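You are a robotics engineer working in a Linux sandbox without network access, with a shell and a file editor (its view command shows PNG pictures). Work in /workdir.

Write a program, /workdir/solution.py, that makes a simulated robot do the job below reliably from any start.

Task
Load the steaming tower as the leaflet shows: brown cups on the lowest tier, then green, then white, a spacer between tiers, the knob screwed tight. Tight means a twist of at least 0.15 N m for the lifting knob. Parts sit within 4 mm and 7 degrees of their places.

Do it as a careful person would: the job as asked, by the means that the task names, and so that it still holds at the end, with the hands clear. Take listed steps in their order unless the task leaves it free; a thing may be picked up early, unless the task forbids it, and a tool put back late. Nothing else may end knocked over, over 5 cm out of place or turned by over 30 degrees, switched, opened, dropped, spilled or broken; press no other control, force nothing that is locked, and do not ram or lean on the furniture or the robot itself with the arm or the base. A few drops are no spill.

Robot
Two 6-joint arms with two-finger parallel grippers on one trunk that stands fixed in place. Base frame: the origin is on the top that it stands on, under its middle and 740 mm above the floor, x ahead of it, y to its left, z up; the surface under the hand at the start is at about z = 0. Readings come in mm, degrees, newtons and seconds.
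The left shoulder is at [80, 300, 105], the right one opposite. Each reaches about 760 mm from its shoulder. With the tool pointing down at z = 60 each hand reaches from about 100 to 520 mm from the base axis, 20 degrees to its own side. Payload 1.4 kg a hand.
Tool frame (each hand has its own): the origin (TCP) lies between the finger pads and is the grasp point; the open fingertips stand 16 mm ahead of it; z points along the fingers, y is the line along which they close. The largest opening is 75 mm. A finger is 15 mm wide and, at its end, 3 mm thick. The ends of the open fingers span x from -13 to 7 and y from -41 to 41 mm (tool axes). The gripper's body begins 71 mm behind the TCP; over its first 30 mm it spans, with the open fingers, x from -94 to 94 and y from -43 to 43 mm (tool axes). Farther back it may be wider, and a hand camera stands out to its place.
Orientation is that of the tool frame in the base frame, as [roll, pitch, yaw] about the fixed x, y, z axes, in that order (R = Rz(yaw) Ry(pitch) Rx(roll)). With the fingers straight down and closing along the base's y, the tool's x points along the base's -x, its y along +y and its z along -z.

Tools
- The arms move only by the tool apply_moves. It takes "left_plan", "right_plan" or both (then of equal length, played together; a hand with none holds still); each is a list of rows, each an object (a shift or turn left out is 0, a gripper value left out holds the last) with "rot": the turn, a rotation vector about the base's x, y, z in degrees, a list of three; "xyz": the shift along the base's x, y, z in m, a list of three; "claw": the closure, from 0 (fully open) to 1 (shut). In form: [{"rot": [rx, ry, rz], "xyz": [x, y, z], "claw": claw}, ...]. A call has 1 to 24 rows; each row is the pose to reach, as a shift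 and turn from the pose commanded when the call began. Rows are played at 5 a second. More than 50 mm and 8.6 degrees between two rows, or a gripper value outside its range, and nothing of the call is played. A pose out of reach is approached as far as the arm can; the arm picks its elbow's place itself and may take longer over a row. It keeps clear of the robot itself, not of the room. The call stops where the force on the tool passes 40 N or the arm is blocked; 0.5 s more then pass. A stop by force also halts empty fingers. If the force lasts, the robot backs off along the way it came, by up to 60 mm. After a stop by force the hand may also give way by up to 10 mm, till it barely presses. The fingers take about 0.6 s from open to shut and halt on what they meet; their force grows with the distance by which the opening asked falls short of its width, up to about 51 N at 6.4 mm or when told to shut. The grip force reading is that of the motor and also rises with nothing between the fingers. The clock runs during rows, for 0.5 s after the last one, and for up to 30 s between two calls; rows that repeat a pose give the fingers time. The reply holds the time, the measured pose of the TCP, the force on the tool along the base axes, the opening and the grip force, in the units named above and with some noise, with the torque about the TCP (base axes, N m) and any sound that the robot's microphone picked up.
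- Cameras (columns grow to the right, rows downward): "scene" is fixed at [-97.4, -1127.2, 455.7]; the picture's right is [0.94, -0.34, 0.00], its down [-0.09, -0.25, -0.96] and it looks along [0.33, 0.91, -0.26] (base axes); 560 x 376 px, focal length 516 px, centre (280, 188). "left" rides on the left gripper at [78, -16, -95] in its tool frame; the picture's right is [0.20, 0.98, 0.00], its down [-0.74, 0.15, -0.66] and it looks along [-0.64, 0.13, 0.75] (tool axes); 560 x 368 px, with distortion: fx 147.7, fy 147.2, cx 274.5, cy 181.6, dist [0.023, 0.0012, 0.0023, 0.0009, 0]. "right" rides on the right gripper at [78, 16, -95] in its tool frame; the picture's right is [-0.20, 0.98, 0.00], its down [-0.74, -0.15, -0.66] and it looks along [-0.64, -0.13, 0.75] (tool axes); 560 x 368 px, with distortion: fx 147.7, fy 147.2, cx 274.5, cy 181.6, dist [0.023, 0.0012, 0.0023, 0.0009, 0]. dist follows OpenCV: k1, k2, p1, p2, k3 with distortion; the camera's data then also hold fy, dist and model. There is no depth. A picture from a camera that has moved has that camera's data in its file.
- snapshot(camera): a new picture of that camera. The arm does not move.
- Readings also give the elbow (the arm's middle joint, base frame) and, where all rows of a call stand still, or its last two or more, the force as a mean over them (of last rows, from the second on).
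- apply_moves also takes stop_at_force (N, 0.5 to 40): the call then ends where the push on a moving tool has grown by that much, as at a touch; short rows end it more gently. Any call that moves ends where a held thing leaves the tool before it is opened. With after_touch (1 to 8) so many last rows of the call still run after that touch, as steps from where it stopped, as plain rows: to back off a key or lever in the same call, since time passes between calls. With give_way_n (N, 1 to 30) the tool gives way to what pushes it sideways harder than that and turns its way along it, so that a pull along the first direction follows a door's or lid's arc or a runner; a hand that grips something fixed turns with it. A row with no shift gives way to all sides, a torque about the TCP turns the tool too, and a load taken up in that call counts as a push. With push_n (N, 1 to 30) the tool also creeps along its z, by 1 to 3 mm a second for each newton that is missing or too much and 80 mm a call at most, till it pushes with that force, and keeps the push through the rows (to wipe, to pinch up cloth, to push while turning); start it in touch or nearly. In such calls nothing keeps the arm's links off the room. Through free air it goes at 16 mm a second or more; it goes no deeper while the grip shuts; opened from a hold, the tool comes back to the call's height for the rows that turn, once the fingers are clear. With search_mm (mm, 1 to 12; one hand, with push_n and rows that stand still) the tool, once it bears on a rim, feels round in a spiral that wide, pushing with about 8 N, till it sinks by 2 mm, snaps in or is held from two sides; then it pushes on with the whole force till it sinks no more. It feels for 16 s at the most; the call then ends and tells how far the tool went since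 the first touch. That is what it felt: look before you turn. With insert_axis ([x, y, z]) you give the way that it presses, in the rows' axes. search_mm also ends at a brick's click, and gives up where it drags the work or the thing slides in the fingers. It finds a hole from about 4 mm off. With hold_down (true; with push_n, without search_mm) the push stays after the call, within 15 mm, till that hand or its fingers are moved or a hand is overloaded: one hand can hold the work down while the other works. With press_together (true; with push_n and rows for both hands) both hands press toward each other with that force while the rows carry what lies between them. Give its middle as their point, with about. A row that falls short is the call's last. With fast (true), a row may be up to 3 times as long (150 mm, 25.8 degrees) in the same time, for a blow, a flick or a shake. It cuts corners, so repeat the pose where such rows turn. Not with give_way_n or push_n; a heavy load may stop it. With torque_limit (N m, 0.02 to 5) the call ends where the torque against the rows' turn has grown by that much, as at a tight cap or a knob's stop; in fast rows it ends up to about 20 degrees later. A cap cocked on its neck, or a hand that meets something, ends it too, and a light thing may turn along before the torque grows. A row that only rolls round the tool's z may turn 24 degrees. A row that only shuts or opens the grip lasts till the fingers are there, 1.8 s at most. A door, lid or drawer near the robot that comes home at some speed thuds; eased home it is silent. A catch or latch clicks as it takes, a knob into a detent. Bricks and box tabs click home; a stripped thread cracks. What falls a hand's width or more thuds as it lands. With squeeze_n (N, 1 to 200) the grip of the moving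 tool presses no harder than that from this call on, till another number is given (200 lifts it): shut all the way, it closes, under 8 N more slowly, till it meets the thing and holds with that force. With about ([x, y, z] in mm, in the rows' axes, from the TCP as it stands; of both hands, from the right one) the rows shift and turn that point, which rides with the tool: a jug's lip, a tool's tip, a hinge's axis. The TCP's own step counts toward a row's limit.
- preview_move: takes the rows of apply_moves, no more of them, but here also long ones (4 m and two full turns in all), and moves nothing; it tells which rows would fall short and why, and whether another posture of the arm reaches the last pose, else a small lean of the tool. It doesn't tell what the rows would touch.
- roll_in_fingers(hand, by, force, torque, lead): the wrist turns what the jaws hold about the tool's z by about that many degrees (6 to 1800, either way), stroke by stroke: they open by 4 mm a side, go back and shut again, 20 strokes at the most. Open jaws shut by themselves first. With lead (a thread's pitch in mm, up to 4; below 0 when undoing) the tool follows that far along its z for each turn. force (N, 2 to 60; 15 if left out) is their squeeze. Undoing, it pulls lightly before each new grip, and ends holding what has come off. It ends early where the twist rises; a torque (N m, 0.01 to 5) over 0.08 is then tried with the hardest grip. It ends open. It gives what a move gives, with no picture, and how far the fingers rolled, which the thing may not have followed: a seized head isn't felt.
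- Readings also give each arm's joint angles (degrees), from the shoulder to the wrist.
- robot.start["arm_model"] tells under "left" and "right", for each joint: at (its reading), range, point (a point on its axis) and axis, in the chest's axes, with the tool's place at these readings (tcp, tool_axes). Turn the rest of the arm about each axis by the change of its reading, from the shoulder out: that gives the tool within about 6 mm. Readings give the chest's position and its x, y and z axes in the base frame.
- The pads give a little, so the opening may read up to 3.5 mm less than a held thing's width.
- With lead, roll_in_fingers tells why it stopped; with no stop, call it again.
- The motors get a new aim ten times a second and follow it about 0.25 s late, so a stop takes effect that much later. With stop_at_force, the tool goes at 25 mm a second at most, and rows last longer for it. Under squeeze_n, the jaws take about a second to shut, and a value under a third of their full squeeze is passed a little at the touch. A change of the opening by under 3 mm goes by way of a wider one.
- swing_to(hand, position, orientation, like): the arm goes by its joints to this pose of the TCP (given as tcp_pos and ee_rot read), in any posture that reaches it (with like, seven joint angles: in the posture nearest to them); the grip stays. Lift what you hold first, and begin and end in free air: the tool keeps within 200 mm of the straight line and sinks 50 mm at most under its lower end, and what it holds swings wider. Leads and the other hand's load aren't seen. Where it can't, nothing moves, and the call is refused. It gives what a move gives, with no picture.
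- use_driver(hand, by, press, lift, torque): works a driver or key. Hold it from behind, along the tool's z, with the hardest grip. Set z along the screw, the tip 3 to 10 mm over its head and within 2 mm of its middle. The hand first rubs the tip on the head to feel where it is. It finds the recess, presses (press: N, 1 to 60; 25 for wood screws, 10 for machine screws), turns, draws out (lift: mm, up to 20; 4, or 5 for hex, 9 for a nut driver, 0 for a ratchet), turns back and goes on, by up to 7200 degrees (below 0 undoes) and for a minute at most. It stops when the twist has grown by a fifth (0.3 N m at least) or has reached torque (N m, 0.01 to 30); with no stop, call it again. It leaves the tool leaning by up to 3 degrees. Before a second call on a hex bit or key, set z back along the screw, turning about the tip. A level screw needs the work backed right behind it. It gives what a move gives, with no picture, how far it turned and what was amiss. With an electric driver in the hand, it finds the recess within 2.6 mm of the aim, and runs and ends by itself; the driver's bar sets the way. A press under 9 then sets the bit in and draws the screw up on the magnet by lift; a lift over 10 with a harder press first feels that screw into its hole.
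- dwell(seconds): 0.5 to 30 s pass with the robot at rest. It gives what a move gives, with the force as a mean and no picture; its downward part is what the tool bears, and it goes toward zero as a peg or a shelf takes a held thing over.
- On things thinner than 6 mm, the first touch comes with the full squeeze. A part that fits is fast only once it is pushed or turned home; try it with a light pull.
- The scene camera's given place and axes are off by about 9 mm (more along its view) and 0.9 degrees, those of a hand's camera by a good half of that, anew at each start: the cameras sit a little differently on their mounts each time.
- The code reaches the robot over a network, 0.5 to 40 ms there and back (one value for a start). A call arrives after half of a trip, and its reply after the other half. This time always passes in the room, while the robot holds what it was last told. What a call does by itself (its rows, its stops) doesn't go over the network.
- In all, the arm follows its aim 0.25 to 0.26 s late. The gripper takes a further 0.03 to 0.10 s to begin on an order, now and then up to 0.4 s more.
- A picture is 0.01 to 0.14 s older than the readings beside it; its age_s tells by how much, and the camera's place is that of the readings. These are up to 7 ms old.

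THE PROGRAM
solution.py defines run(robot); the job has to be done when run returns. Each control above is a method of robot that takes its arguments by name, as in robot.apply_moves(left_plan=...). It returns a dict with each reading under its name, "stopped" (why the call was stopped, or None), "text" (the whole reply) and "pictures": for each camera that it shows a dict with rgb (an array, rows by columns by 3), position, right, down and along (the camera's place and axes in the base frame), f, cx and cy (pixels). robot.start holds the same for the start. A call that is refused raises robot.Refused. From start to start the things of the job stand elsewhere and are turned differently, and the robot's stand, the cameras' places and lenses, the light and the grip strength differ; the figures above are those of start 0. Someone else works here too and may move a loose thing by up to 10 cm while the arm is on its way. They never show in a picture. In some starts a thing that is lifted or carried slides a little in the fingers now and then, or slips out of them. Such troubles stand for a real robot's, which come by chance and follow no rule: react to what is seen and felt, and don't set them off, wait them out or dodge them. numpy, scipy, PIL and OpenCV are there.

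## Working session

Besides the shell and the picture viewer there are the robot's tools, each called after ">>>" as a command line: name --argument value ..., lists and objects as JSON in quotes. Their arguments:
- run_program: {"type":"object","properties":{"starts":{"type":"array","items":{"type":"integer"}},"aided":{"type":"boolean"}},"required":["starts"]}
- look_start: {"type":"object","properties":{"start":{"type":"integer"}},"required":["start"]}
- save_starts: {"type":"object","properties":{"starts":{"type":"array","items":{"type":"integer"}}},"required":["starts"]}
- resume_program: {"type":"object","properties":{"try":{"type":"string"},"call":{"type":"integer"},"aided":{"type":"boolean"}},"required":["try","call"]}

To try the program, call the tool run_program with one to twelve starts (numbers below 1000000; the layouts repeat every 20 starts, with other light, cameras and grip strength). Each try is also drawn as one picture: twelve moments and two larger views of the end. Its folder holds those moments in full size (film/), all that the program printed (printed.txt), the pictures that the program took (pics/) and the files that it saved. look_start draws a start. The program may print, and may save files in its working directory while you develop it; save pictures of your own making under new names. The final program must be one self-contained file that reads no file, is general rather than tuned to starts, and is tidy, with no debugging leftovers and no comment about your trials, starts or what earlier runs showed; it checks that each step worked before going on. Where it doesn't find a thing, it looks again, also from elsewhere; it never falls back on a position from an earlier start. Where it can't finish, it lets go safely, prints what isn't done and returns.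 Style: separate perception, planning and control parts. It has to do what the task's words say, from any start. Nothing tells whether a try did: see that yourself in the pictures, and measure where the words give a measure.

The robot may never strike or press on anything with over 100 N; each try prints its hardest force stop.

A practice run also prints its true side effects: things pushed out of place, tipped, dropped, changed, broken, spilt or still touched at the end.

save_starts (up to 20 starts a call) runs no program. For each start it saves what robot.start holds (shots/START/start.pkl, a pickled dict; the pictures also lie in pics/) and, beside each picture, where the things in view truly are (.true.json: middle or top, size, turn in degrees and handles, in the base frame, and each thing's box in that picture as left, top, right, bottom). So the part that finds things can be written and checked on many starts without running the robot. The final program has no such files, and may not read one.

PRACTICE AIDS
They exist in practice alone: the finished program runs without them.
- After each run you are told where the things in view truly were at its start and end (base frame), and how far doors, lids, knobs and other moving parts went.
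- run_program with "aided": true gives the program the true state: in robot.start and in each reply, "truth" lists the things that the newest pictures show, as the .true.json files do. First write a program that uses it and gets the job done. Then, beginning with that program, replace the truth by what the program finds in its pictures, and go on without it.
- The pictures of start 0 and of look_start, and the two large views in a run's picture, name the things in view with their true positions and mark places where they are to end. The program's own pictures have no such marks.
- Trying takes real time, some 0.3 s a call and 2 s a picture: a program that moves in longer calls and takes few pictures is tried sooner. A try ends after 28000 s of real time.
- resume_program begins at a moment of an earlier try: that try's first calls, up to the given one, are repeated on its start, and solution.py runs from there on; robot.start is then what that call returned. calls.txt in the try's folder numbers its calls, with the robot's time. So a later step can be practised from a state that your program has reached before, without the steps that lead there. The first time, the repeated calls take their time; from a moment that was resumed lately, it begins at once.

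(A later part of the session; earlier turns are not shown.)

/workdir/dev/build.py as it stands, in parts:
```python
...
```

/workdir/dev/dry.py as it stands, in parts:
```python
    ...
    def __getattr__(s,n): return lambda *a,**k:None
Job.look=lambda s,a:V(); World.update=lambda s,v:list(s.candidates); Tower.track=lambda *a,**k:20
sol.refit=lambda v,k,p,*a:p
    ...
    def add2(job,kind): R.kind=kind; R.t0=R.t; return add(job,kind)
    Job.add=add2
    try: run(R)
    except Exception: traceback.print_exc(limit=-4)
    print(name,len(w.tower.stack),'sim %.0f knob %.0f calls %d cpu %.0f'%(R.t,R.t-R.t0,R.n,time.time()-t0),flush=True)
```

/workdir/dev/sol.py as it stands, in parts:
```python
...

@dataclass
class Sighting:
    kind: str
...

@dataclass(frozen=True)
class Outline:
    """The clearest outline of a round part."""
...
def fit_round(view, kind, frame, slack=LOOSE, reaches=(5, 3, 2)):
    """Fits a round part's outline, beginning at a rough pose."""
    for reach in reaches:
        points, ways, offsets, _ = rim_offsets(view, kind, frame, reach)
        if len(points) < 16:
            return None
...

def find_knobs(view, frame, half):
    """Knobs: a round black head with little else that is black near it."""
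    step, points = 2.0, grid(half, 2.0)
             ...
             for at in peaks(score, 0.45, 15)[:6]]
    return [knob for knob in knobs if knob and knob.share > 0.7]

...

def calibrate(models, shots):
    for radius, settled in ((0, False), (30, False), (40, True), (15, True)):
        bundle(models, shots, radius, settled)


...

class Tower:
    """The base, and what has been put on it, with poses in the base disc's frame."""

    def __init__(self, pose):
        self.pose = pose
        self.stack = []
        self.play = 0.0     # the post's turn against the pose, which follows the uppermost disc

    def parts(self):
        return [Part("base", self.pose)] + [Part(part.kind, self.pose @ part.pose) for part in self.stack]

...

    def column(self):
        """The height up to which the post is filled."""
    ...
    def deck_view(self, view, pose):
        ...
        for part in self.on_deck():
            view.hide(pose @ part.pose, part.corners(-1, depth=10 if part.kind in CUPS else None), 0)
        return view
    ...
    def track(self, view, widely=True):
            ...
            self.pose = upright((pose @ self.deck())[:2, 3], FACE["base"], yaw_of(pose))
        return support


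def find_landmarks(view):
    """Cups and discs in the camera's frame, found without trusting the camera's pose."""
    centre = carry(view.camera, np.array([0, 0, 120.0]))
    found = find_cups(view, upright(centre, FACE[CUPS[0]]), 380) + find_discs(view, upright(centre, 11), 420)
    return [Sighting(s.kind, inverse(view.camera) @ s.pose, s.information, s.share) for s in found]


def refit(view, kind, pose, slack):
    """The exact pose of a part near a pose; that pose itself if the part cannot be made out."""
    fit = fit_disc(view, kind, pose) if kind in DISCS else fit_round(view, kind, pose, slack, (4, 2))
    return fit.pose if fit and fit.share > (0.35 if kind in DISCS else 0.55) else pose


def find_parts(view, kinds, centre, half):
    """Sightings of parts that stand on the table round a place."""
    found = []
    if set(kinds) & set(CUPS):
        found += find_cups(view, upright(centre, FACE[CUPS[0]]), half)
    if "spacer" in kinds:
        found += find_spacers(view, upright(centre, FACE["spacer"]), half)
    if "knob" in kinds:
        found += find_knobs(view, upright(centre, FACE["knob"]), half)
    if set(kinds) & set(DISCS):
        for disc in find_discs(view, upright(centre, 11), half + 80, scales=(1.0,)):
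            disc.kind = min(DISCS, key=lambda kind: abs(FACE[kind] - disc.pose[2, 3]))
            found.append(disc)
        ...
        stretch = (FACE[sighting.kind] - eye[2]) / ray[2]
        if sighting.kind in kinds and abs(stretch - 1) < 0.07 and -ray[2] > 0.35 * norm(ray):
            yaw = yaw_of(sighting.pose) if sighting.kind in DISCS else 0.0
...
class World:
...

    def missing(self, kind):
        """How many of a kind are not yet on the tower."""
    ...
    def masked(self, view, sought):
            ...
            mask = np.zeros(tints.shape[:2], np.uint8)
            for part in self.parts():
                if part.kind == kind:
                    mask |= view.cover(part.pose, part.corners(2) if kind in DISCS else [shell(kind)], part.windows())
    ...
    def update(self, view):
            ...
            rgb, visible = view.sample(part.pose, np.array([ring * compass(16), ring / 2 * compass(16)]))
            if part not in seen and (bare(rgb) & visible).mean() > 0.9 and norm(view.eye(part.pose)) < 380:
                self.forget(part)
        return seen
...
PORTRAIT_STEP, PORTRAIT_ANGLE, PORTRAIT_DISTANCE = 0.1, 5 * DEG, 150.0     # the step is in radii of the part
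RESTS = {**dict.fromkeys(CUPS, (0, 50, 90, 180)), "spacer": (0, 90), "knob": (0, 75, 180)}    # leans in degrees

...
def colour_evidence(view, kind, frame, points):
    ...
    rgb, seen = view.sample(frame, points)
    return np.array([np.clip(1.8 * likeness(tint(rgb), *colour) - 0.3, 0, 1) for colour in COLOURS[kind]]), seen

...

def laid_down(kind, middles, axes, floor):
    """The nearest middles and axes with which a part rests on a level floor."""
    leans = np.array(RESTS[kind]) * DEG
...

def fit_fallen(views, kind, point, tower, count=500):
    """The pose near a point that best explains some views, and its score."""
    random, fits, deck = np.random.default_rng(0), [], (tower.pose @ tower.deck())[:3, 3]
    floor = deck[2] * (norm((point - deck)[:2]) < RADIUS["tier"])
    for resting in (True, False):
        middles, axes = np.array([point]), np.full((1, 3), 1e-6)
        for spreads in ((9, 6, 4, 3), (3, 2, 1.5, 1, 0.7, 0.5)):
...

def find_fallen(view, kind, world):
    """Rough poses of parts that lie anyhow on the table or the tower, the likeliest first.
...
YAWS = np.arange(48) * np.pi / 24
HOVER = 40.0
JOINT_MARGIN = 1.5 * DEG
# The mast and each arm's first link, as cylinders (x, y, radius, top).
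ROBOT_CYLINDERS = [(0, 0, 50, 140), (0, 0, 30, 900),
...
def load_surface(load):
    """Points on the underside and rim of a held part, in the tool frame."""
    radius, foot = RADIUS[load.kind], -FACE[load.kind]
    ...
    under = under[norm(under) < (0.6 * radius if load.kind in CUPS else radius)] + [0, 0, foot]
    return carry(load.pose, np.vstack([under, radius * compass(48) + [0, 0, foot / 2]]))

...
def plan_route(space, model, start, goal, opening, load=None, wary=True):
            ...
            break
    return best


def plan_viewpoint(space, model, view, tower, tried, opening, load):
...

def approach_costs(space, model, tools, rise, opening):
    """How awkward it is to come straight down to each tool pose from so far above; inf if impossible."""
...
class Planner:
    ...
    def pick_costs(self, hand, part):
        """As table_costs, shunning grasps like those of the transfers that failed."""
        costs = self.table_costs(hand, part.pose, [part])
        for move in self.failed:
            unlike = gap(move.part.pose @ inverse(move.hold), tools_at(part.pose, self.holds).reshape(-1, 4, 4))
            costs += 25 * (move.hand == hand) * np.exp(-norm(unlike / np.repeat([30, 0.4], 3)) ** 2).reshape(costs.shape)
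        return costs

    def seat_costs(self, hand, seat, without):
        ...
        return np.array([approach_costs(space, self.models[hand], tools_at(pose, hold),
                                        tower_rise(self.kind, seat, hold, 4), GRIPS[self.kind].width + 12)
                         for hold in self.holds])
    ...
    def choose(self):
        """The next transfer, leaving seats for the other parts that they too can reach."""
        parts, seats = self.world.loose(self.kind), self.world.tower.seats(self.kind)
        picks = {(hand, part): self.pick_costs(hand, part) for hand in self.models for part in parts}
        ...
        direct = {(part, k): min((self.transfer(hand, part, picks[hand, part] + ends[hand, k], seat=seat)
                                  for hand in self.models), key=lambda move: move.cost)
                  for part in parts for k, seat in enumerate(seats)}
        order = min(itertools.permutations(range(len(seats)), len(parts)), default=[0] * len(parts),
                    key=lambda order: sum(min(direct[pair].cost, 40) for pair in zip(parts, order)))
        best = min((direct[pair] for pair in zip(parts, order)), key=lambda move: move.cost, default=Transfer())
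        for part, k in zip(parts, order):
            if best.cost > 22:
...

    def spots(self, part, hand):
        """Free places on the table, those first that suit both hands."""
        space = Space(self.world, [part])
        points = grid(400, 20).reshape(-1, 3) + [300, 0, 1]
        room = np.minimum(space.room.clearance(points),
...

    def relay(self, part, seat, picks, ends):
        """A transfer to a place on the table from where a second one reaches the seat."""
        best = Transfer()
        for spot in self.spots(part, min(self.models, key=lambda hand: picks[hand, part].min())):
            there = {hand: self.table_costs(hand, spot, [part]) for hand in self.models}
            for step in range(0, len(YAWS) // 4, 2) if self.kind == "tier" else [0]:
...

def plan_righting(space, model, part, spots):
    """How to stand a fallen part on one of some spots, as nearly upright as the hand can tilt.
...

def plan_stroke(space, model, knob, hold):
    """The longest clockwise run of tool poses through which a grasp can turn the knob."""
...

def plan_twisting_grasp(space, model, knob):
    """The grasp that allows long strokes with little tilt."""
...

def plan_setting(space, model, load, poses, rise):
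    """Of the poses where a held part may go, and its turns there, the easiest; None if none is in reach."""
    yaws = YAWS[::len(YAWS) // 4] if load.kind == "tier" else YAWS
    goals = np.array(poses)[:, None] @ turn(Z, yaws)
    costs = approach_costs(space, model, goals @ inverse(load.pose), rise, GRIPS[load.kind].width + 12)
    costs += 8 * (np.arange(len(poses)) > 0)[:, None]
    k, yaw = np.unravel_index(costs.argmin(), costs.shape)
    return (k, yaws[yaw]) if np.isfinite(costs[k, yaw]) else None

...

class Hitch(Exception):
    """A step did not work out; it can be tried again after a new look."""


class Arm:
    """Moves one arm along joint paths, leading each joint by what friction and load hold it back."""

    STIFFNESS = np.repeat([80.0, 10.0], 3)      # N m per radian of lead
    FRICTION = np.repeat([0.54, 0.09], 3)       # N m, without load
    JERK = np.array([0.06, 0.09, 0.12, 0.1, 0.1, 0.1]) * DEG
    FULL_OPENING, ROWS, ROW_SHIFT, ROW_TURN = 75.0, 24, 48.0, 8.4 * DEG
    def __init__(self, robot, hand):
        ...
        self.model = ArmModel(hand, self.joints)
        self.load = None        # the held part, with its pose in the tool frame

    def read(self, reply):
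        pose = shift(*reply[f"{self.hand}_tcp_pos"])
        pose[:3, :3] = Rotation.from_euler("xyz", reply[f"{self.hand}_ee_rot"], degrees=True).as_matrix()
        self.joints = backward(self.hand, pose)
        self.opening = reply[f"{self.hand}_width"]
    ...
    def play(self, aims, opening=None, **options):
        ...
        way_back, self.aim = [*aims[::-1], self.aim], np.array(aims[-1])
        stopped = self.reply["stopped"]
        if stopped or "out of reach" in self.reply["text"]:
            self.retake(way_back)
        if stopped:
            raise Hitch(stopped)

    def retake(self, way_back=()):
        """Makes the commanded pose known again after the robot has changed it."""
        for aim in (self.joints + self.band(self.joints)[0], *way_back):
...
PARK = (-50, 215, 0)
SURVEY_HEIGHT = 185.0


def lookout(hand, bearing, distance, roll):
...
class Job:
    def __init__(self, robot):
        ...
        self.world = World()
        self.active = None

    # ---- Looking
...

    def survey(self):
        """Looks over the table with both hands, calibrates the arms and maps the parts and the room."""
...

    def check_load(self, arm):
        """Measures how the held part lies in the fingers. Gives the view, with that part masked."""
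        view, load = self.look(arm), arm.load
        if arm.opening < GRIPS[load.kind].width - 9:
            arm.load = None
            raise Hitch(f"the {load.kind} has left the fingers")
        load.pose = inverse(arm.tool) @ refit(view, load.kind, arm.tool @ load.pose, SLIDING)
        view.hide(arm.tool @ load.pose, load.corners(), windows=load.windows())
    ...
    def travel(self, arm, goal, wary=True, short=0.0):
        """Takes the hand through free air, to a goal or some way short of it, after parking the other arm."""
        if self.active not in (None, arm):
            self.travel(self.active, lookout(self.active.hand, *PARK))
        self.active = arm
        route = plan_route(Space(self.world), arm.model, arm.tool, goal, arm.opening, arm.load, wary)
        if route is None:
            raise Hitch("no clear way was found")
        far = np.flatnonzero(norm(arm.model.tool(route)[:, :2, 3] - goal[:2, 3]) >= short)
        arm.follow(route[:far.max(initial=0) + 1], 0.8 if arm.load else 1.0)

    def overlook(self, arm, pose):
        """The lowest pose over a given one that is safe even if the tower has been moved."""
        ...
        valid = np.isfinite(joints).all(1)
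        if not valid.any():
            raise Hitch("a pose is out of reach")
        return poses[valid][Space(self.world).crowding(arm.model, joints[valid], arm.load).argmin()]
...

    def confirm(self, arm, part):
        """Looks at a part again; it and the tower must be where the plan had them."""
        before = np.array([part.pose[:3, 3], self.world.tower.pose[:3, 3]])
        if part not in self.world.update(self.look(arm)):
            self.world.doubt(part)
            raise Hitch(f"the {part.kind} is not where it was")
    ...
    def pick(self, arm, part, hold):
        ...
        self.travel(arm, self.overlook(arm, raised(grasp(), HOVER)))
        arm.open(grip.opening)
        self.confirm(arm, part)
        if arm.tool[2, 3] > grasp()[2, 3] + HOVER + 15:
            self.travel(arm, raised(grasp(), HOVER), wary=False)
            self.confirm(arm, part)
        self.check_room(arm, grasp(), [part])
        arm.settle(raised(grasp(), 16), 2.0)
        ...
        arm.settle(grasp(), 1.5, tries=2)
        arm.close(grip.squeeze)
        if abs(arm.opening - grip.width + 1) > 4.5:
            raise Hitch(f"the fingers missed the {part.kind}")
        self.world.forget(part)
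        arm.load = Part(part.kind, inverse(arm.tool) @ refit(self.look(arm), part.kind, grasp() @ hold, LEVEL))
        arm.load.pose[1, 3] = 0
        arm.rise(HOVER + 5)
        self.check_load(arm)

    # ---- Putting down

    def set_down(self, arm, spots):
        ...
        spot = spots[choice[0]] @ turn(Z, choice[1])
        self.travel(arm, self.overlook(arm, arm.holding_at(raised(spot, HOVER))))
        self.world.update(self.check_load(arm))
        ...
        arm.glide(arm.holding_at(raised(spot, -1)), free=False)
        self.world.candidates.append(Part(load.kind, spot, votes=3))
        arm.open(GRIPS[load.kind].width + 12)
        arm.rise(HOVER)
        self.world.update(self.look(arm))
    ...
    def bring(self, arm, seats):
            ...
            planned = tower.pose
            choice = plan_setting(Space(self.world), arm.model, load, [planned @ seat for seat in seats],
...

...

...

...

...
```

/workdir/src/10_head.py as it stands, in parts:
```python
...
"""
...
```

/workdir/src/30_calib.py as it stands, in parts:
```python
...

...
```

View /workdir/v/lk.png

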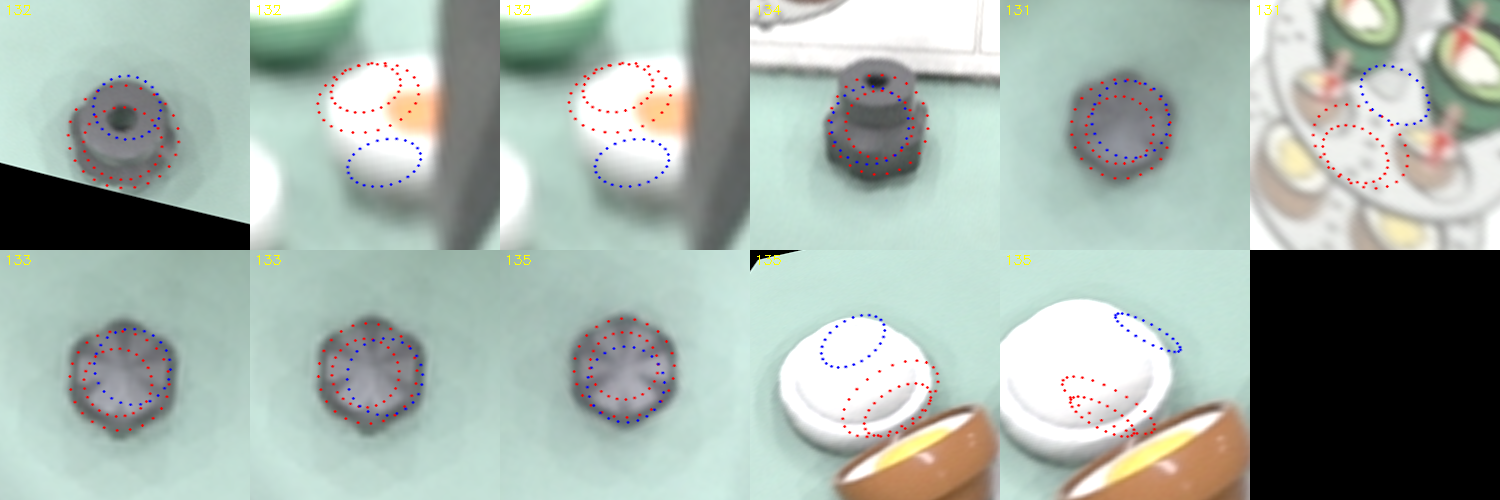

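```bash
cd /workdir/runs; grep -h "left the tool" 01[34]*/log.txt | grep STOPPED | sed 's/.*one//' ; cd /workdir; cp -r src src_c5; cd dev; cat > e6.py <<'E'
from ed import *
# ---- view
sub('20_view.py','''    """Fits a round part's outline, beginning at a rough pose."""
    for reach''','''    """Fits a round part's outline, beginning at a rough pose."""
    if view.eye(frame)[2] < 0.25 * norm(view.eye(frame)):
        return None
    for reach''',
'''def find_knobs(view, frame, half):
    """Knobs: a round black head with little else that is black near it."""''','''def shows_bore(view, frame):
    light = brightness(view.sample(frame, np.array([1.0 * RIM_WAYS, 6.5 * RIM_WAYS]))[0])
    return light[0].mean() < 0.8 * np.percentile(light[1], 25)


def find_knobs(view, frame, half):
    """Upright knobs: a round black head with little else that is black near it."""''',
"if knob and knob.share > 0.7]","if knob and knob.share > 0.7 and not shows_bore(view, knob.pose)]")
# ---- world
sub('30_calib.py','''        self.stack = []
''','''        self.stack = []
        self.tight = False
''','depth=10 if part.kind in CUPS','depth=SEATED_RIM if part.kind in CUPS',
'''        return support


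def find_landmarks''','''        return support

    def misfit(self, view, kind, seat):
        """How far off a seat a part is seen; inf if none can be made out there."""
        pose = self.pose @ seat
        eye = view.eye(pose)
        if norm(eye) > 290 or (kind == "spacer" and norm(eye[:2]) < 30):
            return np.inf
        if kind in CUPS:
            fits = [cup for cup in find_cups(view, pose, 30) if cup.kind == kind]
        elif kind == "tier":
            fits = [fit_disc(view, kind, pose)]
        else:
            fits = [fit_round(view, kind, pose, (1, 1, 8 if kind == "knob" else 1, 0, 0, 0), (4, 3, 2))]
        least = {"tier": 0.35, "spacer": 0.5}.get(kind, 0.65)
        return min((norm(gap(pose, fit.pose)[:3]) for fit in fits
                    if fit and fit.share > least and lean_of(fit.pose) < 9 * DEG), default=np.inf)

    def bears(self, view, kind, seat):
        return self.misfit(view, kind, seat) < SEAT_TOLERANCE + THREAD_LENGTH * (kind == "knob")

    def admit(self, views, kind):
        """Notes parts that several views show on free seats."""
        self.stack += [Part(kind, seat) for seat in self.seats(kind)
                       if sum(self.bears(view, kind, seat) for view in views) > 1]


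def find_landmarks''',
'''class Tower:
''','''SEAT_TOLERANCE = 5.0    # includes the camera's error


class Tower:
''',
'''        if sighting.kind in kinds and abs(stretch - 1) < 0.07 and -ray[2] > 0.35 * norm(ray):''',
'''        standing = abs(stretch - 1) < 0.07 and lean_of(sighting.pose) < (5 if sighting.kind in DISCS else 15) * DEG
        if sighting.kind in kinds and standing and -ray[2] > 0.35 * norm(ray):''',
'''    def parts(self):
        return [part for kind in self.COUNT''','''    def sure(self, kind):
        """The loose parts that have been seen more than once."""
        return [part for part in self.loose(kind) if part.votes > 1]

    def lacks(self, kind):
        return len(self.sure(kind)) < self.missing(kind)

    def parts(self):
        return [part for kind in self.COUNT''',
'''            for part in self.parts():
                if part.kind == kind:''','''            for part in self.sure(kind) + self.tower.parts():
                if part.kind == kind:''',
'''            if part not in seen and (bare(rgb) & visible).mean() > 0.9 and norm(view.eye(part.pose)) < 380:
''','''            gone = part not in seen and (bare(rgb) & visible).mean() > 0.9 and norm(view.eye(part.pose)) < 380
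            hub = part.kind == "spacer" and any(norm((part.pose - tier.pose)[:2, 3]) < 22 for tier in self.sure("tier"))
            if gone or hub:
''')
# ---- fallen
sub('35_fallen.py','"knob": (0, 75, 180)}','"knob": (90, 180)}',
'''    return np.array([np.clip(1.8 * likeness(tint(rgb), *colour) - 0.3, 0, 1) for colour in COLOURS[kind]]), seen''',
'''    layers = np.array([np.clip(1.8 * likeness(tint(rgb), *colour) - 0.3, 0, 1) for colour in COLOURS[kind]])
    return layers * (kind != "knob" or brightness(rgb) < 0.7), seen''',
'def fit_fallen(views, kind, point, tower, count=500):','def fit_fallen(views, kind, point, tower):',
'''    floor = deck[2] *''','''    count = 170 * len(views)
    floor = deck[2] *''')
cut('35_fallen.py','def find_fallen(',None,'''def find_stains(view, kind, world):
    """Places on the table or the tower that have a part's colours and size, with their scores."""
    under = carry(view.camera, np.array([0, 0, 120.0]))
    step, radius, stains = 3.0, RADIUS[kind], []
    for frame, half in ((upright(under), 330), (world.tower.pose @ world.tower.deck(), 110)):
        frame, points = frame @ shift(z=0.8 * radius), grid(half, step)
        layers, seen = colour_evidence(view, kind, frame, points)
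        stain = layers[[colour != GREY or kind not in CUPS[:2] for colour in COLOURS[kind]]].max(0) * seen
        score = ring_mean(stain, step, 0, 0.8 * radius) - ring_mean(stain, step, 1.8 * radius, 2.2 * radius)
        score *= world.room.clearance(carry(frame, points)) > 0
        stains += [(carry(frame, points[at]), score[at]) for at in peaks(score, 0.25, 15)[:3]]
    return stains


def find_fallen(views, kind, world):
    """Poses of unknown parts that lie anyhow on the table or the tower, the likeliest first."""
    views = [world.masked(view, kind) for view in views]
    if kind == "tier":
        fits = [(disc.pose, disc.share) for view in views for height in (15, 40)
                for disc in find_discs(view, upright(view.camera[:2, 3], height), 400)]
    else:
        stains = [stain for view in views for stain in find_stains(view, kind, world)]
        leaders = group([kind] * len(stains), [place for place, _ in stains], [score for _, score in stains], 18)
        fits = [fit_fallen(views, kind, stains[k][0], world.tower) for k in set(leaders)]
    return [pose for pose, score in sorted(fits, key=lambda fit: -fit[1])
            if score > 0.43 and world.room.clearance(middle_of(kind, pose)[None])[0] > 0]
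''')
# ---- plan
sub('40_plan.py','''    """Points on the underside and rim of a held part, in the tool frame."""''','''    """Points on the underside and sides of a held part, in the tool frame."""''',
'np.vstack([under, radius * compass(48) + [0, 0, foot / 2]]))','np.vstack([under, radius * compass(48) + [0, 0, foot / 2], shell(load.kind)]))',
'''        """As table_costs, shunning grasps like those of the transfers that failed."""
        costs = self.table_costs(hand, part.pose, [part])
        for move in self.failed:
            unlike = gap(move.part.pose @ inverse(move.hold), tools_at(part.pose, self.holds).reshape(-1, 4, 4))
            costs += 25 * (move.hand == hand) * np.exp(-norm(unlike / np.repeat([30, 0.4], 3)) ** 2).reshape(costs.shape)
''','''        """As table_costs, shunning grasps that hide the part from the camera or are like those that failed."""
        costs, tools = self.table_costs(hand, part.pose, [part]), tools_at(part.pose, self.holds)
        sight = np.linspace(part.pose[:3, 3], (raised(tools, HOVER) @ MOUNT[hand])[..., :3, 3], 12)[3:]
        costs += 10 * (Space(self.world, [part]).distance(sight).min(0) < 8)
        for failed_hand, grasp in self.failed:
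            unlike = norm(gap(grasp, tools.reshape(-1, 4, 4)) / np.repeat([30, 0.4], 3))
            costs += 25 * (failed_hand == hand) * np.exp(-unlike ** 2).reshape(costs.shape)
''','self.world.loose(self.kind), self.world.tower','self.world.sure(self.kind), self.world.tower',
'''        for spot in self.spots(part, min(self.models, key=lambda hand: picks[hand, part].min())):
            there =''','''        hands = [*self.models, min(self.models, key=lambda hand: picks[hand, part].min())]
        for place in free_places(Space(self.world, [part]), self.kind, hands):
            spot = upright(place, FACE[self.kind])
            there =''',
'''@dataclass
class Transfer:''','''def free_places(space, kind, hands, near=()):
    """Roomy places on the table, those first that suit some hands and are near some points."""
    points = grid(460, 20).reshape(-1, 3) + [300, 0, 1]
    x, y, radius, _ = space.cylinders.T
    room = np.minimum(space.room.clearance(points), (norm(points[:, None, :2] - np.c_[x, y]) - radius).min(1))
    room -= RADIUS[kind]
    cost = (sum(abs(norm((points - shoulder(hand))[:, :2]) - 300) for hand in hands)
            + sum(norm((points - point)[:, :2]) for point in near) - 4 * np.minimum(room, 50))
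    chosen = []
    for k in np.argsort(cost):
        if len(chosen) < 8 and room[k] > 12 and all(norm(points[k] - other) > 70 for other in chosen):
            chosen.append(points[k])
    return chosen


@dataclass
class Transfer:''')
cut('40_plan.py','    def spots(self','    def relay(')
cut('40_plan.py','def plan_righting(','def plan_stroke(','''ATTITUDES = (turn(Z, YAWS)[:, None] @ turn(Y, np.arange(130, 231, 5) * DEG)).reshape(-1, 4, 4)     # with level jaws


def plan_gathering(space, model, part):
    """The cost and the tool pose for taking a fallen part, with the fingers as nearly along its axis as may be."""
    grip = LOW_GRIPS[part.kind]
    tools = shift(*carry(part.pose, np.array([0, 0, grip.height]))) @ ATTITUDES @ shift(-PINCH_X, 0, -grip.depth)
    axis = part.pose[:3, 2] @ tools[:, :3, :3]
    costs = (approach_costs(space, model, tools, TABLE_RISE, grip.opening)
             + 400 * abs(axis[:, 1]) + 100 * np.arccos(np.clip(-axis[:, 2], -1, 1)))
    return costs.min(), tools[costs.argmin()]


def plan_standing(space, model, load, places):
    """The pose in which to leave a held part at one of some places, as nearly upright as the hand can tilt."""
    poses = ATTITUDES @ load.pose
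    axes = poses[:, :3, 2]
    poses[:, :3, 3] = axes * FACE[load.kind] / 2 + np.outer(rest_height(load.kind, axes), [0, 0, 1])
    best, least = None, np.inf
    for rank, place in enumerate(places):
        there = shift(*place[:2]) @ poses
        costs = 3 * rank + 100 * np.arccos(np.clip(axes[:, 2], -1, 1))
        open_ = costs < least
        if open_.any():
            costs[open_] += approach_costs(space, model, there[open_] @ inverse(load.pose), TABLE_RISE,
                                           GRIPS[load.kind].width + RELEASE)
        if costs.min() < least:
            best, least = there[costs.argmin()], costs.min()
    if best is None:
        raise NoWay("no free place is in reach")
    return best


''')
sub('40_plan.py','HOVER = 40.0\n','HOVER = 40.0\nRELEASE = 12.0      # how much the jaws open to let go\n',
'GRIPS[self.kind].width + 12','GRIPS[self.kind].width + RELEASE','GRIPS[load.kind].width + 12','GRIPS[load.kind].width + RELEASE',
'''the easiest; None if none is in reach."""''','''the easiest."""''',
'''    return (k, yaws[yaw]) if np.isfinite(costs[k, yaw]) else None''','''    if np.isinf(costs[k, yaw]):
        raise NoWay(f"the {load.kind}'s place is out of reach with this grasp")
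    return k, yaws[yaw]''',
'''            break
    return best
''','''            break
    if best is None:
        raise NoWay("no clear way was found")
    return best
''',
'''@dataclass(frozen=True)
class Grip:''','''class Hitch(Exception):
    """A step did not work out; it can be tried again after a new look."""


class NoWay(Hitch):
    """A move cannot be planned, so nothing has moved."""


@dataclass(frozen=True)
class Grip:''')
cut('40_plan.py','def plan_twisting_grasp(','def plan_setting(','''def plan_twisting(space, models, knob, favourite):
    """The hand and the grasp that allow long strokes with little tilt."""
    def merit(hand, tilt):
        stroke = 5 * DEG * len(plan_stroke(space, models[hand], knob, pinch("knob", tilt)))
        return stroke - 2 * abs(tilt) + 10 * (hand == favourite and stroke > 60 * DEG)

    hand, tilt = max(itertools.product(models, TILTS), key=lambda choice: merit(*choice))
    return hand, pinch("knob", tilt)


''')
# ---- control
cut('50_control.py','class Hitch(','class Arm:')
sub('50_control.py','''        self.load = None        # the held part, with its pose in the tool frame
''','''        self.load = None        # the held part, with its pose in the tool frame
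        self.source = None      # where that part was taken
        self.shut = False
''','''        stopped = self.reply["stopped"]
        if stopped or "out of reach" in self.reply["text"]:
            self.retake(way_back)
        if stopped:
''','''        stopped = self.reply["stopped"]
        if stopped or "out of reach" in self.reply["text"]:
            self.retake(way_back)
        if self.load and self.opening < GRIPS[self.load.kind].width / 2:
            kind, self.load = self.load.kind, None
            raise Hitch(f"the {kind} has left the fingers")
        if stopped:
''','''        self.load = None
        if abs(opening - self.opening) > 3:
            self.play([self.aim] * 2, opening)

    def close(self, squeeze):
''','''        self.load, self.shut = None, False
        if abs(opening - self.opening) > 3:
            self.play([self.aim] * 2, opening)

    def let_go(self):
        if self.shut:
            self.open(max(self.opening, GRIPS["spacer"].width) + RELEASE + 1)

    def hold(self, kind, pose):
        """Notes that the shut jaws hold a part, which they have centred."""
        self.load, self.source = Part(kind, inverse(self.tool) @ pose), pose[:3, 3]
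        self.load.pose[1, 3] = 0

    def close(self, squeeze):
        self.shut = True
''')
# ---- job
f='60_job.py'
sub(f,'''SURVEY_HEIGHT = 185.0
''','''SURVEY_HEIGHT = 185.0
TRIES = 10      # for each step of the leaflet
''','''        self.active = None
''','''        self.active = self.arms["right"]        # the other arm is parked
        self.failed = []                        # hand and grasp of each transfer that went wrong
        self.twists = [0.15]                    # what each step of turning the knob took, after a first guess
        self.hitches = (Hitch, robot.Refused, np.linalg.LinAlgError)
''','''        if self.active not in (None, arm):
            self.travel(self.active, lookout(self.active.hand, *PARK))
''','''        if arm is not self.active:
            self.park()
''','''        if route is None:
            raise Hitch("no clear way was found")
''','','''    def overlook(self, arm, pose):''','''    def park(self):
        self.travel(self.active, lookout(self.active.hand, *PARK))

    def overlook(self, arm, pose):''','''        if not valid.any():
            raise Hitch(''','''        if not valid.any():
            raise NoWay(''','''        if arm.opening < GRIPS[load.kind].width - 9:
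            arm.load = None
            raise Hitch(f"the {load.kind} has left the fingers")
''','','''            choice = plan_setting(Space(self.world), arm.model, load, [planned @ seat for seat in seats],
                                  tower_rise(load.kind, seats[0], load.pose))
            if choice is None:
                raise Hitch("the seat is out of reach with this grasp")
            seat = seats[choice[0]] @ turn(Z, choice[1])
''','''            k, yaw = plan_setting(Space(self.world), arm.model, load, [planned @ seat for seat in seats],
                                  tower_rise(load.kind, seats[0], load.pose))
            seat = seats[k] @ turn(Z, yaw)
''','(3 if kind in CUPS else 8)','(4 if kind in CUPS else 8)','''        arm.open(grip.opening)
        self.confirm(arm, part)
        if arm.tool[2, 3] > grasp()[2, 3] + HOVER + 15:
            self.travel(arm, raised(grasp(), HOVER), wary=False)
            self.confirm(arm, part)
''','''        arm.open(grip.opening)
        if arm.tool[2, 3] > grasp()[2, 3] + HOVER + 15:
            self.confirm(arm, part, may_be_hidden=True)
            self.travel(arm, raised(grasp(), HOVER), wary=False)
        self.confirm(arm, part)
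''','''    def confirm(self, arm, part):''','''    def confirm(self, arm, part, may_be_hidden=False):''',
'''        if part not in self.world.update(self.look(arm)):
''','''        seen = self.world.update(self.look(arm))
        if part not in (self.world.candidates if may_be_hidden else seen):
''','''            raise Hitch(f"the fingers missed the {part.kind}")
        self.world.forget(part)
        arm.load = Part(part.kind, inverse(arm.tool) @ refit(self.look(arm), part.kind, grasp() @ hold, LEVEL))
        arm.load.pose[1, 3] = 0
''','''            raise Hitch(f"the fingers missed the {part.kind}")
        arm.hold(part.kind, refit(self.look(arm), part.kind, grasp() @ hold, LEVEL))
''','''        arm.close(grip.squeeze)
        if abs(arm.opening - grip.width + 1)''','''        arm.close(grip.squeeze)
        self.world.forget(part)
        if abs(arm.opening - grip.width + 1)''')
cut(f,'    def survey(self)','    def check_load(','''    def sweep(self, arm, aside):
        """Pictures of the table from high above."""
        shots = []
        arm.swing(reach(arm.model, raised(arm.tool, SURVEY_HEIGHT - arm.tool[2, 3])[None], 40 * DEG)[0])
        for stance in (*np.add(SURVEY, [aside, 0, 0]), PARK):
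            arm.follow(reach(arm.model, lookout(arm.hand, *stance)[None], 40 * DEG))
            shots.append(arm.shoot())
        self.tables[arm.hand] = np.median([table_colour(shot.rgb) for shot in shots], axis=0)
        return shots

    def survey(self):
        """Looks over the table with both hands, calibrates the arms and maps the parts and the room."""
        shots = []
        for aside in (0, -15):
            shots += [shot for arm in self.arms.values() for shot in self.sweep(arm, aside)]
            for first_pass in (True, False):
                for shot in shots:
                    shot.sightings = find_landmarks(self.view(shot))
                calibrate(self.models, shots)
                for hand in self.arms if first_pass else ():
                    fit_mount(self.models[hand], self.lenses[hand], [shot for shot in shots if shot.hand == hand])
            self.world = World()
            if self.world.chart([self.view(shot) for shot in shots]):
                return
        raise Hitch("the tower was not found")

    def peek(self, arm, poses):
        """Views from those of some poses that can be reached."""
        views = []
        for pose in poses:
            with contextlib.suppress(NoWay):
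                self.travel(arm, self.overlook(arm, pose))
                views.append(self.look(arm))
                self.world.update(views[-1])
        return views

    def inspect(self, place):
        """Close views of a place from three sides."""
        def strain(arm):
            return max(abs(norm((place - shoulder(arm.hand))[:2]) - 310), 110) - 40 * (arm is self.active)

        arm = min(self.arms.values(), key=strain)
        return self.peek(arm, plan_inspection(Space(self.world), arm.model, place))

    def search(self, kind):
        """Looks for the parts of a kind whose place is not known: under the hand, wherever something
        like one shows, and all over the table. Gives one that has fallen over, if it finds one."""
        world, origin = self.world, self.active.tool[:3, 3]
        arms = sorted(self.arms.values(), key=lambda arm: arm is not self.active)
        lookouts = [(arm, [lookout(arm.hand, *stance)]) for arm in arms for stance in SURVEY]
        hints, visited = [origin], []
        while world.lacks(kind):
            hints = [part.pose[:3, 3] for part in world.loose(kind) if part.votes == 1] + hints
            hints = [hint for hint in hints if all(norm((hint - place)[:2]) > 45 for place in visited)]
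            if hints and len(visited) < 20:
                visited.append(hints[0])
                views = self.inspect(hints[0])
            elif lookouts:
                views = self.peek(*lookouts.pop(0))
            else:
                break
            world.tower.admit(views, kind)
            for pose in find_fallen(views, kind, world) if world.lacks(kind) else ():
                if len(views) > 1 and norm((middle_of(kind, pose) - visited[-1])[:2]) < 60:
                    return Part(kind, pose)
                hints.append(middle_of(kind, pose))
            hints.sort(key=lambda hint: norm(hint - origin))
        return None

''')
cut(f,'    # ---- Putting down','        self.travel(arm, self.overlook(arm, arm.holding_at(raised(spot','''    def right(self, part):
        """Takes a fallen part and stands it on the table."""
        grip = LOW_GRIPS[part.kind]
        ways = {arm: plan_gathering(Space(self.world), arm.model, part) for arm in self.arms.values()}
        arm = min(ways, key=lambda arm: ways[arm][0] - 15 * (arm is self.active))
        cost, grasp = ways[arm]
        if np.isinf(cost):
            raise NoWay(f"the fallen {part.kind} is out of reach")
        self.travel(arm, self.overlook(arm, raised(grasp, HOVER)))
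        arm.open(grip.opening)
        self.travel(arm, raised(grasp, HOVER), wary=False)
        arm.settle(raised(grasp, 24), 2.0)
        arm.settle(grasp, 1.5, tries=2)
        arm.close(grip.squeeze)
        if arm.opening < 0.7 * grip.width:
            raise Hitch(f"the fingers missed the fallen {part.kind}")
        arm.hold(part.kind, part.pose)
        arm.rise(HOVER)
        self.put_away(arm)

    # ---- Putting down

    def put_away(self, arm):
        """Stands the held part where it was taken, or on a free place near there."""
        space = Space(self.world)
        places = free_places(space, arm.load.kind, [arm.hand], [arm.source])
        if elbow_room(space, arm.source[None])[0] > RADIUS[arm.load.kind] + 1:
            places.insert(0, arm.source)
        self.set_down(arm, plan_standing(space, arm.model, arm.load, places))

    def set_down(self, arm, spot):
        """Puts the held part on the table, in a given pose."""
''')
sub(f,'''        self.world.candidates.append(Part(load.kind, spot, votes=3))
        arm.open(GRIPS[load.kind].width + 12)
''','''        self.world.candidates.append(Part(arm.load.kind, upright(spot[:2, 3], FACE[arm.load.kind], yaw_of(spot))))
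        arm.let_go()
''')
cut(f,'    def place(self',None,'''    def place(self, arm, seats):
        """Puts the held part on the tower."""
        tower, kind = self.world.tower, arm.load.kind
        seat = self.bring(arm, seats)
        if kind not in CUPS:
            self.thread(arm, seat)
        if kind == "knob":
            hold, arm.load = arm.load.pose, None
            tower.stack.append(Part(kind, seat))
            self.stroke(arm, hold)
            return
        self.lower(arm, seat)
        away = self.over(arm, seat, entry_height(kind, seat) - 10 * (kind not in CUPS))
        tower.stack.append(Part(kind, seat))
        arm.let_go()
        arm.glide(away, pace=0.4, lean=15 * DEG)
        view = self.look(arm)
        self.world.update(view)
        if kind != "spacer" and not tower.bears(view, kind, seat):      # a spacer was felt to be on the post
            tower.stack.pop()
            raise Hitch(f"the {kind} is not seen on its seat")

    # ---- Screwing

    def stroke(self, arm, hold):
        """Turns the knob as far as one grasp can; tells whether it has become tight."""
        tower, grip = self.world.tower, GRIPS["knob"]
        turns = len(self.twists) / 24
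        knob = raised(tower.pose @ tower.stack[-1].pose, max(THREAD_LENGTH - PITCH * turns, 2))
        tools = plan_stroke(Space(self.world), arm.model, knob, hold)
        if not len(tools):
            raise NoWay("the knob is out of reach")
        here = norm(gap(arm.tool, tools)[:, 3:]).argmin()
        if arm.shut:
            tools = tools[here:]
        elif norm((arm.tool - tools[here])[:2, 3]) > 10:
            self.travel(arm, raised(tools[here], 30), wary=False)
            self.find_tower(arm, self.look(arm))
            return False
        else:
            arm.open(grip.opening)
            arm.follow(reach(arm.model, tools[here::-1], 3 * DEG))
            arm.settle(tools[0], 1.2)
            arm.close(grip.squeeze)
            if abs(arm.opening - grip.width) > 4:
                tower.stack.pop()
                raise Hitch("the knob is not on the stud")
        tight = arm.wind(raised(tools, -5), self.twists)
        arm.open(grip.opening)
        tower.track(self.look(arm))
        return tight

    def tighten(self):
        tower = self.world.tower
        seat = tower.stack[-1].pose
        hand, hold = plan_twisting(Space(self.world), self.models, raised(tower.pose @ seat, THREAD_LENGTH),
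                                   self.active.hand)
        arm = self.arms[hand]
        if not any(self.stroke(arm, hold) for _ in range(40)):
            raise Hitch("the knob does not get tight")
        arm.rise(25)
        view = self.look(arm)
        tower.track(view)
        if SEAT_TOLERANCE < tower.misfit(view, "knob", seat) < np.inf:
            raise Hitch("the knob binds before it is home")
        tower.tight = True

    # ---- The whole job

    def add(self, kind):
        """Takes the next step toward having one more part of a kind on the tower."""
        missing = self.world.missing(kind)
        fallen = self.search(kind)
        if fallen:
            self.right(fallen)
        elif self.world.missing(kind) == missing:
            self.transfer(Planner(self.world, self.models, kind, self.failed).choose())

    def transfer(self, move):
        arm, seats = self.arms[move.hand], self.world.tower.seats(move.part.kind)
        self.failed.append((move.hand, move.part.pose @ inverse(move.hold)))
        self.pick(arm, move.part, move.hold)
        if move.seat is None:
            _, yaw = plan_setting(Space(self.world), arm.model, arm.load, [move.spot], TABLE_RISE)
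            self.set_down(arm, move.spot @ turn(Z, yaw))
        else:
            self.place(arm, sorted(seats, key=lambda seat: abs(seat - move.seat).sum()))
        self.failed.pop()

    def recover(self):
        """Gets the hand free after a hitch, putting down what it holds."""
        arm = self.active
        if not arm.load:
            arm.let_go()
        near_tower = norm((arm.tool - self.world.tower.pose)[:2, 3]) < 100
        arm.rise(max((170 if near_tower else 80) - arm.tool[2, 3], 0))
        if arm.load:
            self.put_away(arm)
        self.world.update(self.look(arm))

    def work(self):
        """Takes the leaflet's steps in turn, trying each again after a hitch."""
        tower, tries, troubled = self.world.tower, collections.Counter(), False
        while not tower.tight and tries[len(tower.stack)] < TRIES:
            step = len(tower.stack)
            tries[step] += 1
            try:
                if troubled:
                    self.recover()
                if step < len(LEAFLET):
                    self.add(LEAFLET[step])
                else:
                    self.tighten()
                troubled = False
            except self.hitches as hitch:
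                print(f"Step {step + 1}: {hitch}.")
                troubled = True

    def shed(self):
        """Lowers a part that could not be put away onto whatever is under it, and lets go."""
        arm = self.active
        if arm.load:
            poses = np.array([raised(arm.tool, -by) for by in range(0, 200, 3)])
            joints = reach(arm.model, poses[1:], most_lean(arm.load))
            free = Space(self.world).spare(arm.model, joints, arm.opening, arm.load) > -2
            arm.glide(poses[free.argmin()], lean=most_lean(arm.load), free=False)
            arm.let_go()
            arm.rise(HOVER)

    def leave(self):
        """Leaves the hands empty and clear of the work."""
        for step in (self.recover, self.shed, self.park) if self.world.tower else ():
            with contextlib.suppress(*self.hitches):
                step()

    def undone(self):
        tower = self.world.tower or Tower(None)
        return [f"put on a {kind}" for kind in LEAFLET[len(tower.stack):]] + ["tighten the knob"] * (not tower.tight)


def run(robot):
    job = Job(robot)
    try:
        job.survey()
        job.work()
    except job.hitches as hitch:
        print(f"Survey: {hitch}.")
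    finally:
        job.leave()
        print(f"Not done: {', '.join(job.undone())}." if job.undone() else "The tower is loaded and its knob is tight.")
''')
sub('40_plan.py','''def free_places(''','''def elbow_room(space, points):
    """The level distance from places on the table to the nearest obstacle."""
    x, y, radius, _ = space.cylinders.T
    return np.minimum(space.room.clearance(points * [1, 1, 0]),
                      (norm(points[:, None, :2] - np.c_[x, y]) - radius).min(1))


def free_places(''','''    x, y, radius, _ = space.cylinders.T
    room = np.minimum(space.room.clearance(points), (norm(points[:, None, :2] - np.c_[x, y]) - radius).min(1))
    room -= RADIUS[kind]
''','''    room = elbow_room(space, points) - RADIUS[kind]
''','+ [300, 0, 1]','+ [300, 0, 0]','''key=lambda move: move.cost)
        return best

    def relay''','''key=lambda move: move.cost)
        if np.isinf(best.cost):
            raise NoWay(f"no {self.kind} is within reach")
        return best

    def relay''')
sub('30_calib.py','''    def missing(self, kind):''','''    def chart(self, views):
        """Maps everything from a first set of views; tells whether the tower is in them."""
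        for view in views:
            self.update(view)
        for base in self.sure("base"):
            self.tower = Tower(base.pose)
            self.candidates = [part for kind in self.COUNT for part in self.loose(kind)]
            for view in views:
                self.room.carve(view, self.parts())
            self.room.finish()
        return self.tower is not None

    def missing(self, kind):''','''def calibrate(models, shots):
    for radius, settled in ((0, False), (30, False), (40, True), (15, True)):
        bundle(''','''def calibrate(models, shots):
    if any(shot.sightings for shot in shots):
        for radius, settled in ((0, False), (30, False), (40, True), (15, True)):
            bundle(''')
sub('10_head.py','import contextlib\n','import collections\nimport contextlib\n')
E
python e6.py && python build.py && python -m pyflakes sol.py 2>&1 | head
```

```text
 [('left_torque', [0.03, -0.01, -0.03]), ('left_width', 63.8), ('right_torque', [0.08, 0.03, -0.01]), ('right_width', 17.4)]
 [('left_torque', [0.02, -0.01, -0.02]), ('left_width', 74.7), ('right_torque', [0.03, -0.04, -0.02]), ('right_width', 27.0)]
 [('left_torque', [0.02, -0.02, 0.01]), ('left_width', 35.8), ('right_torque', [0.06, -0.06, 0.01]), ('right_width', 23.6)]
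 [('left_torque', [0.02, -0.05, 0.01]), ('left_width', 0.0), ('right_torque', [0.0, 0.03, 0.01]), ('right_width', 64.0)]
 [('left_torque', [0.0, 0.04, 0.01]), ('left_width', 36.2), ('right_torque', [0.03, 0.05, -0.01]), ('right_width', 31.4)]
 [('left_torque', [-0.02, 0.0, -0.01]), ('left_width', 36.2), ('right_torque', [-0.01, 0.0, 0.0]), ('right_width', 31.2)]
python3.13: No module named pyflakes
```

```bash
cd /workdir/dev; cat > e7.py <<'E'
from ed import *
sub('50_control.py','''        if self.load and self.opening < GRIPS[self.load.kind].width / 2:
''','''        if self.load and (self.opening < 0.7 * GRIPS[self.load.kind].width or "left the tool" in (stopped or "")):
''')
sub('40_plan.py','''def approach_costs(''','''def plan_inspection(space, model, place):
    """Up to three poses from where the camera sees a place closely, from different sides."""
    stances = [np.r_[stance_of(model.hand, shift(*place + aside))[:2], height, roll, 0, 0]
               for aside in np.vstack([np.zeros(3), 45 * compass(6), 90 * compass(8), 150 * compass(8)])
               for height in (100, 140, 180) for roll in np.arange(-90, 91, 30) * DEG]
    joints = reach(model, pose_of(model.hand, stances), most_lean(None))
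    usable = np.flatnonzero(space.spare(model, joints, 70) > 12)
    if not len(usable):
        return []
    tools, eyes = model.tool(joints[usable]), model.camera(joints[usable])[:, :3, 3]
    x, y, z = np.einsum("ki,kij->jk", place - eyes, tools[:, :3, :3])
    past_fingers = (abs(x / z + 0.27) < 0.23) & (abs(y / z) < 0.7)
    hidden = space.distance(np.linspace(place, eyes, 16)[3:]).min(0) < 5
    costs = norm(place - eyes) + 500 * ~past_fingers + 300 * hidden + 20 * space.crowding(model, joints[usable])
    ways, chosen = (place - eyes) / norm(place - eyes)[:, None], set()
    for _ in range(3):
        chosen.add(usable[costs.argmin()])
        costs += 400 * np.maximum(1 - norm(ways - ways[costs.argmin()]) / 0.65, 0)
    return pose_of(model.hand, sorted((stances[k] for k in chosen), key=lambda stance: stance[3]))


def approach_costs(''')
sub('60_job.py','''        world, origin = self.world, self.active.tool[:3, 3]
''','''        world, under = self.world, self.active.tool[:3, 3]
        origin = np.r_[under[:2], world.tower.floor(under) + FACE[kind] / 2]
''')
sub('30_calib.py','''    def column(self):''','''    def floor(self, point):
        """The height of the uppermost disc, or else of the table, under a point."""
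        deck = (self.pose @ self.deck())[:3, 3]
        return deck[2] * (norm((point - deck)[:2]) < RADIUS["tier"])

    def column(self):''')
sub('35_fallen.py','''    random, fits, deck = np.random.default_rng(0), [], (tower.pose @ tower.deck())[:3, 3]
    count = 170 * len(views)
    floor = deck[2] * (norm((point - deck)[:2]) < RADIUS["tier"])
''','''    random, fits, count = np.random.default_rng(0), [], 170 * len(views)
''','laid_down(kind, middles, axes, floor)\n                middles','laid_down(kind, middles, axes, tower.floor(point))\n                middles')
E
python e7.py && python build.py; cat > t19.py <<'E'
# bore test on all upright knobs; fallen parts taken for upright; lean check's effect on upright detection
from fl import *
import sol,collections
R=[]
for l in each('014',lambda i:i['stack']==16 and i['tag'].startswith('pick') and not i['load']):
    j=l['job']; v=j.view(l['shot']); sb=sol.shows_bore; sol.shows_bore=lambda *a:False
    for p in find_parts(v,['knob'],v.camera[:3,3],330)[:1]:
        li=brightness(v.sample(p.pose,np.array([1.0*RIM_WAYS,6.5*RIM_WAYS]))[0]); R.append(li[0].mean()/np.percentile(li[1],25))
    sol.shows_bore=sb
print('upright',np.sort(R))
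l=one('015',132,172); v=l['job'].view(l['shot']); 
for at in ([473.23,192.44],):
    li=brightness(v.sample(upright(at,28),np.array([1.0*RIM_WAYS,6.5*RIM_WAYS]))[0]); print('inverted',li[0].mean()/np.percentile(li[1],25))
for c in sorted(cases(),key=lambda c:(c['kind'],c['tilt'])):
    V=[];n_up=0;room=None
    for n in [c['first']]+c['looks']:
        l=one('015',c['run'],n); j=l['job']; w=j.world; w.room=room=room or pickle.load(open(l['dir']+'/room.pkl','rb')); v=j.view(l['shot']); V.append(v)
        n_up+=any(p.kind==c['kind'] and norm((p.pose[:3,3]-c['at'])[:2])<25 for p in w.update(v))
    F=find_fallen(V[1:],c['kind'],w)
    print(c['run'],c['kind'][:5],c['tilt'],len(V)-1,'as upright',n_up,[(int(norm(middle_of(c['kind'],p)-c['at'])),int(lean_of(p)/DEG)) for p in F])
E
time python t19.py
```

```text
upright [1.   1.   1.   1.01 1.02 1.02 1.02 1.03 1.04 1.04 1.06 1.06 1.07 1.07 1.08 1.09 1.09 1.09 1.09 1.1  1.16 1.18 1.19 1.2  1.26 1.28]
inverted 0.43357232
130 brown 47 3 as upright 0 [(1, 50), (0, 50), (249, 50)]
130 brown 50 3 as upright 1 [(0, 50)]
130 brown 50 3 as upright 1 [(1, 50)]
132 brown 50 3 as upright 1 [(1, 50)]
133 brown 50 3 as upright 0 [(1, 50)]
134 brown 50 3 as upright 1 [(1, 50)]
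135 brown 50 3 as upright 0 [(3, 50), (4, 50)]
135 brown 50 3 as upright 1 [(4, 50)]
135 brown 50 3 as upright 1 [(2, 50)]
133 brown 60 3 as upright 0 [(2, 50), (2, 50)]
132 brown 148 3 as upright 0 [(6, 90), (7, 90)]
131 brown 180 3 as upright 0 [(2, 179), (1, 179)]
133 green 10 3 as upright 2 [(4, 0), (4, 0)]
130 green 50 3 as upright 1 [(0, 50)]
133 green 50 3 as upright 1 [(1, 50)]
135 green 50 3 as upright 1 [(4, 50)]
135 green 67 3 as upright 0 [(3, 69), (4, 72)]
130 green 90 3 as upright 0 [(1, 90), (166, 50), (166, 50)]
134 green 143 3 as upright 0 [(1, 140)]
131 green 180 3 as upright 0 [(1, 179), (1, 179)]
132 green 180 3 as upright 0 [(1, 179)]
132 green 180 3 as upright 0 [(15, 179)]
130 space 90 3 as upright 0 [(1, 90), (1, 90)]
130 space 90 3 as upright 0 [(4, 90), (4, 90), (79, 90), (79, 90)]
131 space 90 3 as upright 0 [(1, 90), (249, 90), (249, 90)]
131 space 90 3 as upright 0 [(6, 97)]
132 space 90 2 as upright 0 [(2, 90)]
133 space 90 3 as upright 0 [(1, 90), (0, 90), (172, 90), (171, 90), (171, 90)]
134 space 90 3 as upright 0 [(2, 90), (2, 90)]
135 space 90 3 as upright 0 [(3, 90), (3, 90), (58, 168)]
134 space 180 3 as upright 3 [(206, 90), (206, 90)]
133 white 0 3 as upright 0 []
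130 white 50 3 as upright 1 [(0, 50)]
131 white 50 3 as upright 1 [(0, 50)]
131 white 50 3 as upright 1 [(0, 50)]
132 white 50 3 as upright 1 [(1, 50), (0, 50)]
134 white 50 3 as upright 1 [(1, 50), (1, 50)]
135 white 90 3 as upright 0 [(5, 90), (172, 179), (172, 179), (174, 179)]
135 white 180 3 as upright 0 [(4, 179), (4, 179)]
real	2m7.852s
user	1m41.279s
sys	0m26.919s
```

```bash
cd /workdir/dev; cat > e8.py <<'E'
from ed import *
sub('30_calib.py','''    seen_from: float = np.inf
''','''    seen_from: float = np.inf
    seen_along: np.ndarray = 0.0
''','seen_from=norm(ray) ** 2 / -ray[2]))','seen_from=norm(ray) ** 2 / -ray[2], seen_along=ray / norm(ray)))',
'part.votes += bool(near)','part.votes += bool(part.votes > 1 or norm(part.seen_along - new.seen_along) > 0.3)',
'that have been seen more than once.','that have been seen from more than one side.')
sub('/workdir/dev/dry.py','World.update=lambda s,v:list(s.candidates);','World.update=lambda s,v:[setattr(p,"votes",p.votes+(p.seen_from==np.inf)) or p for p in s.candidates]; Tower.misfit=lambda *a:1; Tower.tight=False;',
'''    Job.add=add2
''','''    Job.add=add2
    for p in w.candidates: p.seen_along=0.
''')
sub('/workdir/dev/wrap.py',"'screw','set_down'","'stroke','tighten','right','add','set_down'",
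"hook(Job,'search',None,lambda j,k:say('SEARCH',k));","""hook(Job,'search',lambda r,b,j,k:b and say('FOUND',r and (middle_of(k,r.pose),round(lean_of(r.pose)/DEG),tr(middle_of(k,r.pose),30))),lambda j,k:j.world.lacks(k) and not say('SEARCH',k,[p.votes for p in j.world.loose(k)])); hook(Job,'inspect',lambda r,b,j,p:say('INSPECTED',p,len(r))); hook(Job,'set_down',lambda r,b,j,a,p:say('SETDOWN',p[:3,3],round(lean_of(p)/DEG),tr(p[:3,3],40)));""",
"{k:len(job.world.loose(k)) for k in World.COUNT}","{k[:5]:[p.votes for p in job.world.loose(k)] for k in World.COUNT}","j.robot=None\n","j.robot=j.hitches=None\n")
E
python e8.py && python build.py; (python dry.py 0 3 > /tmp/a.txt 2>&1 & python dry.py 3 6 > /tmp/b.txt 2>&1; wait); cat /tmp/a.txt /tmp/b.txt
```

```text
The tower is loaded and its knob is tight.
006_start20 17 sim 809 knob 381 calls 432 cpu 50
The tower is loaded and its knob is tight.
006_start22 17 sim 766 knob 370 calls 420 cpu 37
The tower is loaded and its knob is tight.
006_start24 17 sim 779 knob 379 calls 437 cpu 36
Step 9: no clear way was found.
The tower is loaded and its knob is tight.
006_start26 17 sim 831 knob 371 calls 441 cpu 77
The tower is loaded and its knob is tight.
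006_start27 17 sim 740 knob 374 calls 417 cpu 33
The tower is loaded and its knob is tight.
006_start28 17 sim 796 knob 375 calls 431 cpu 39
```

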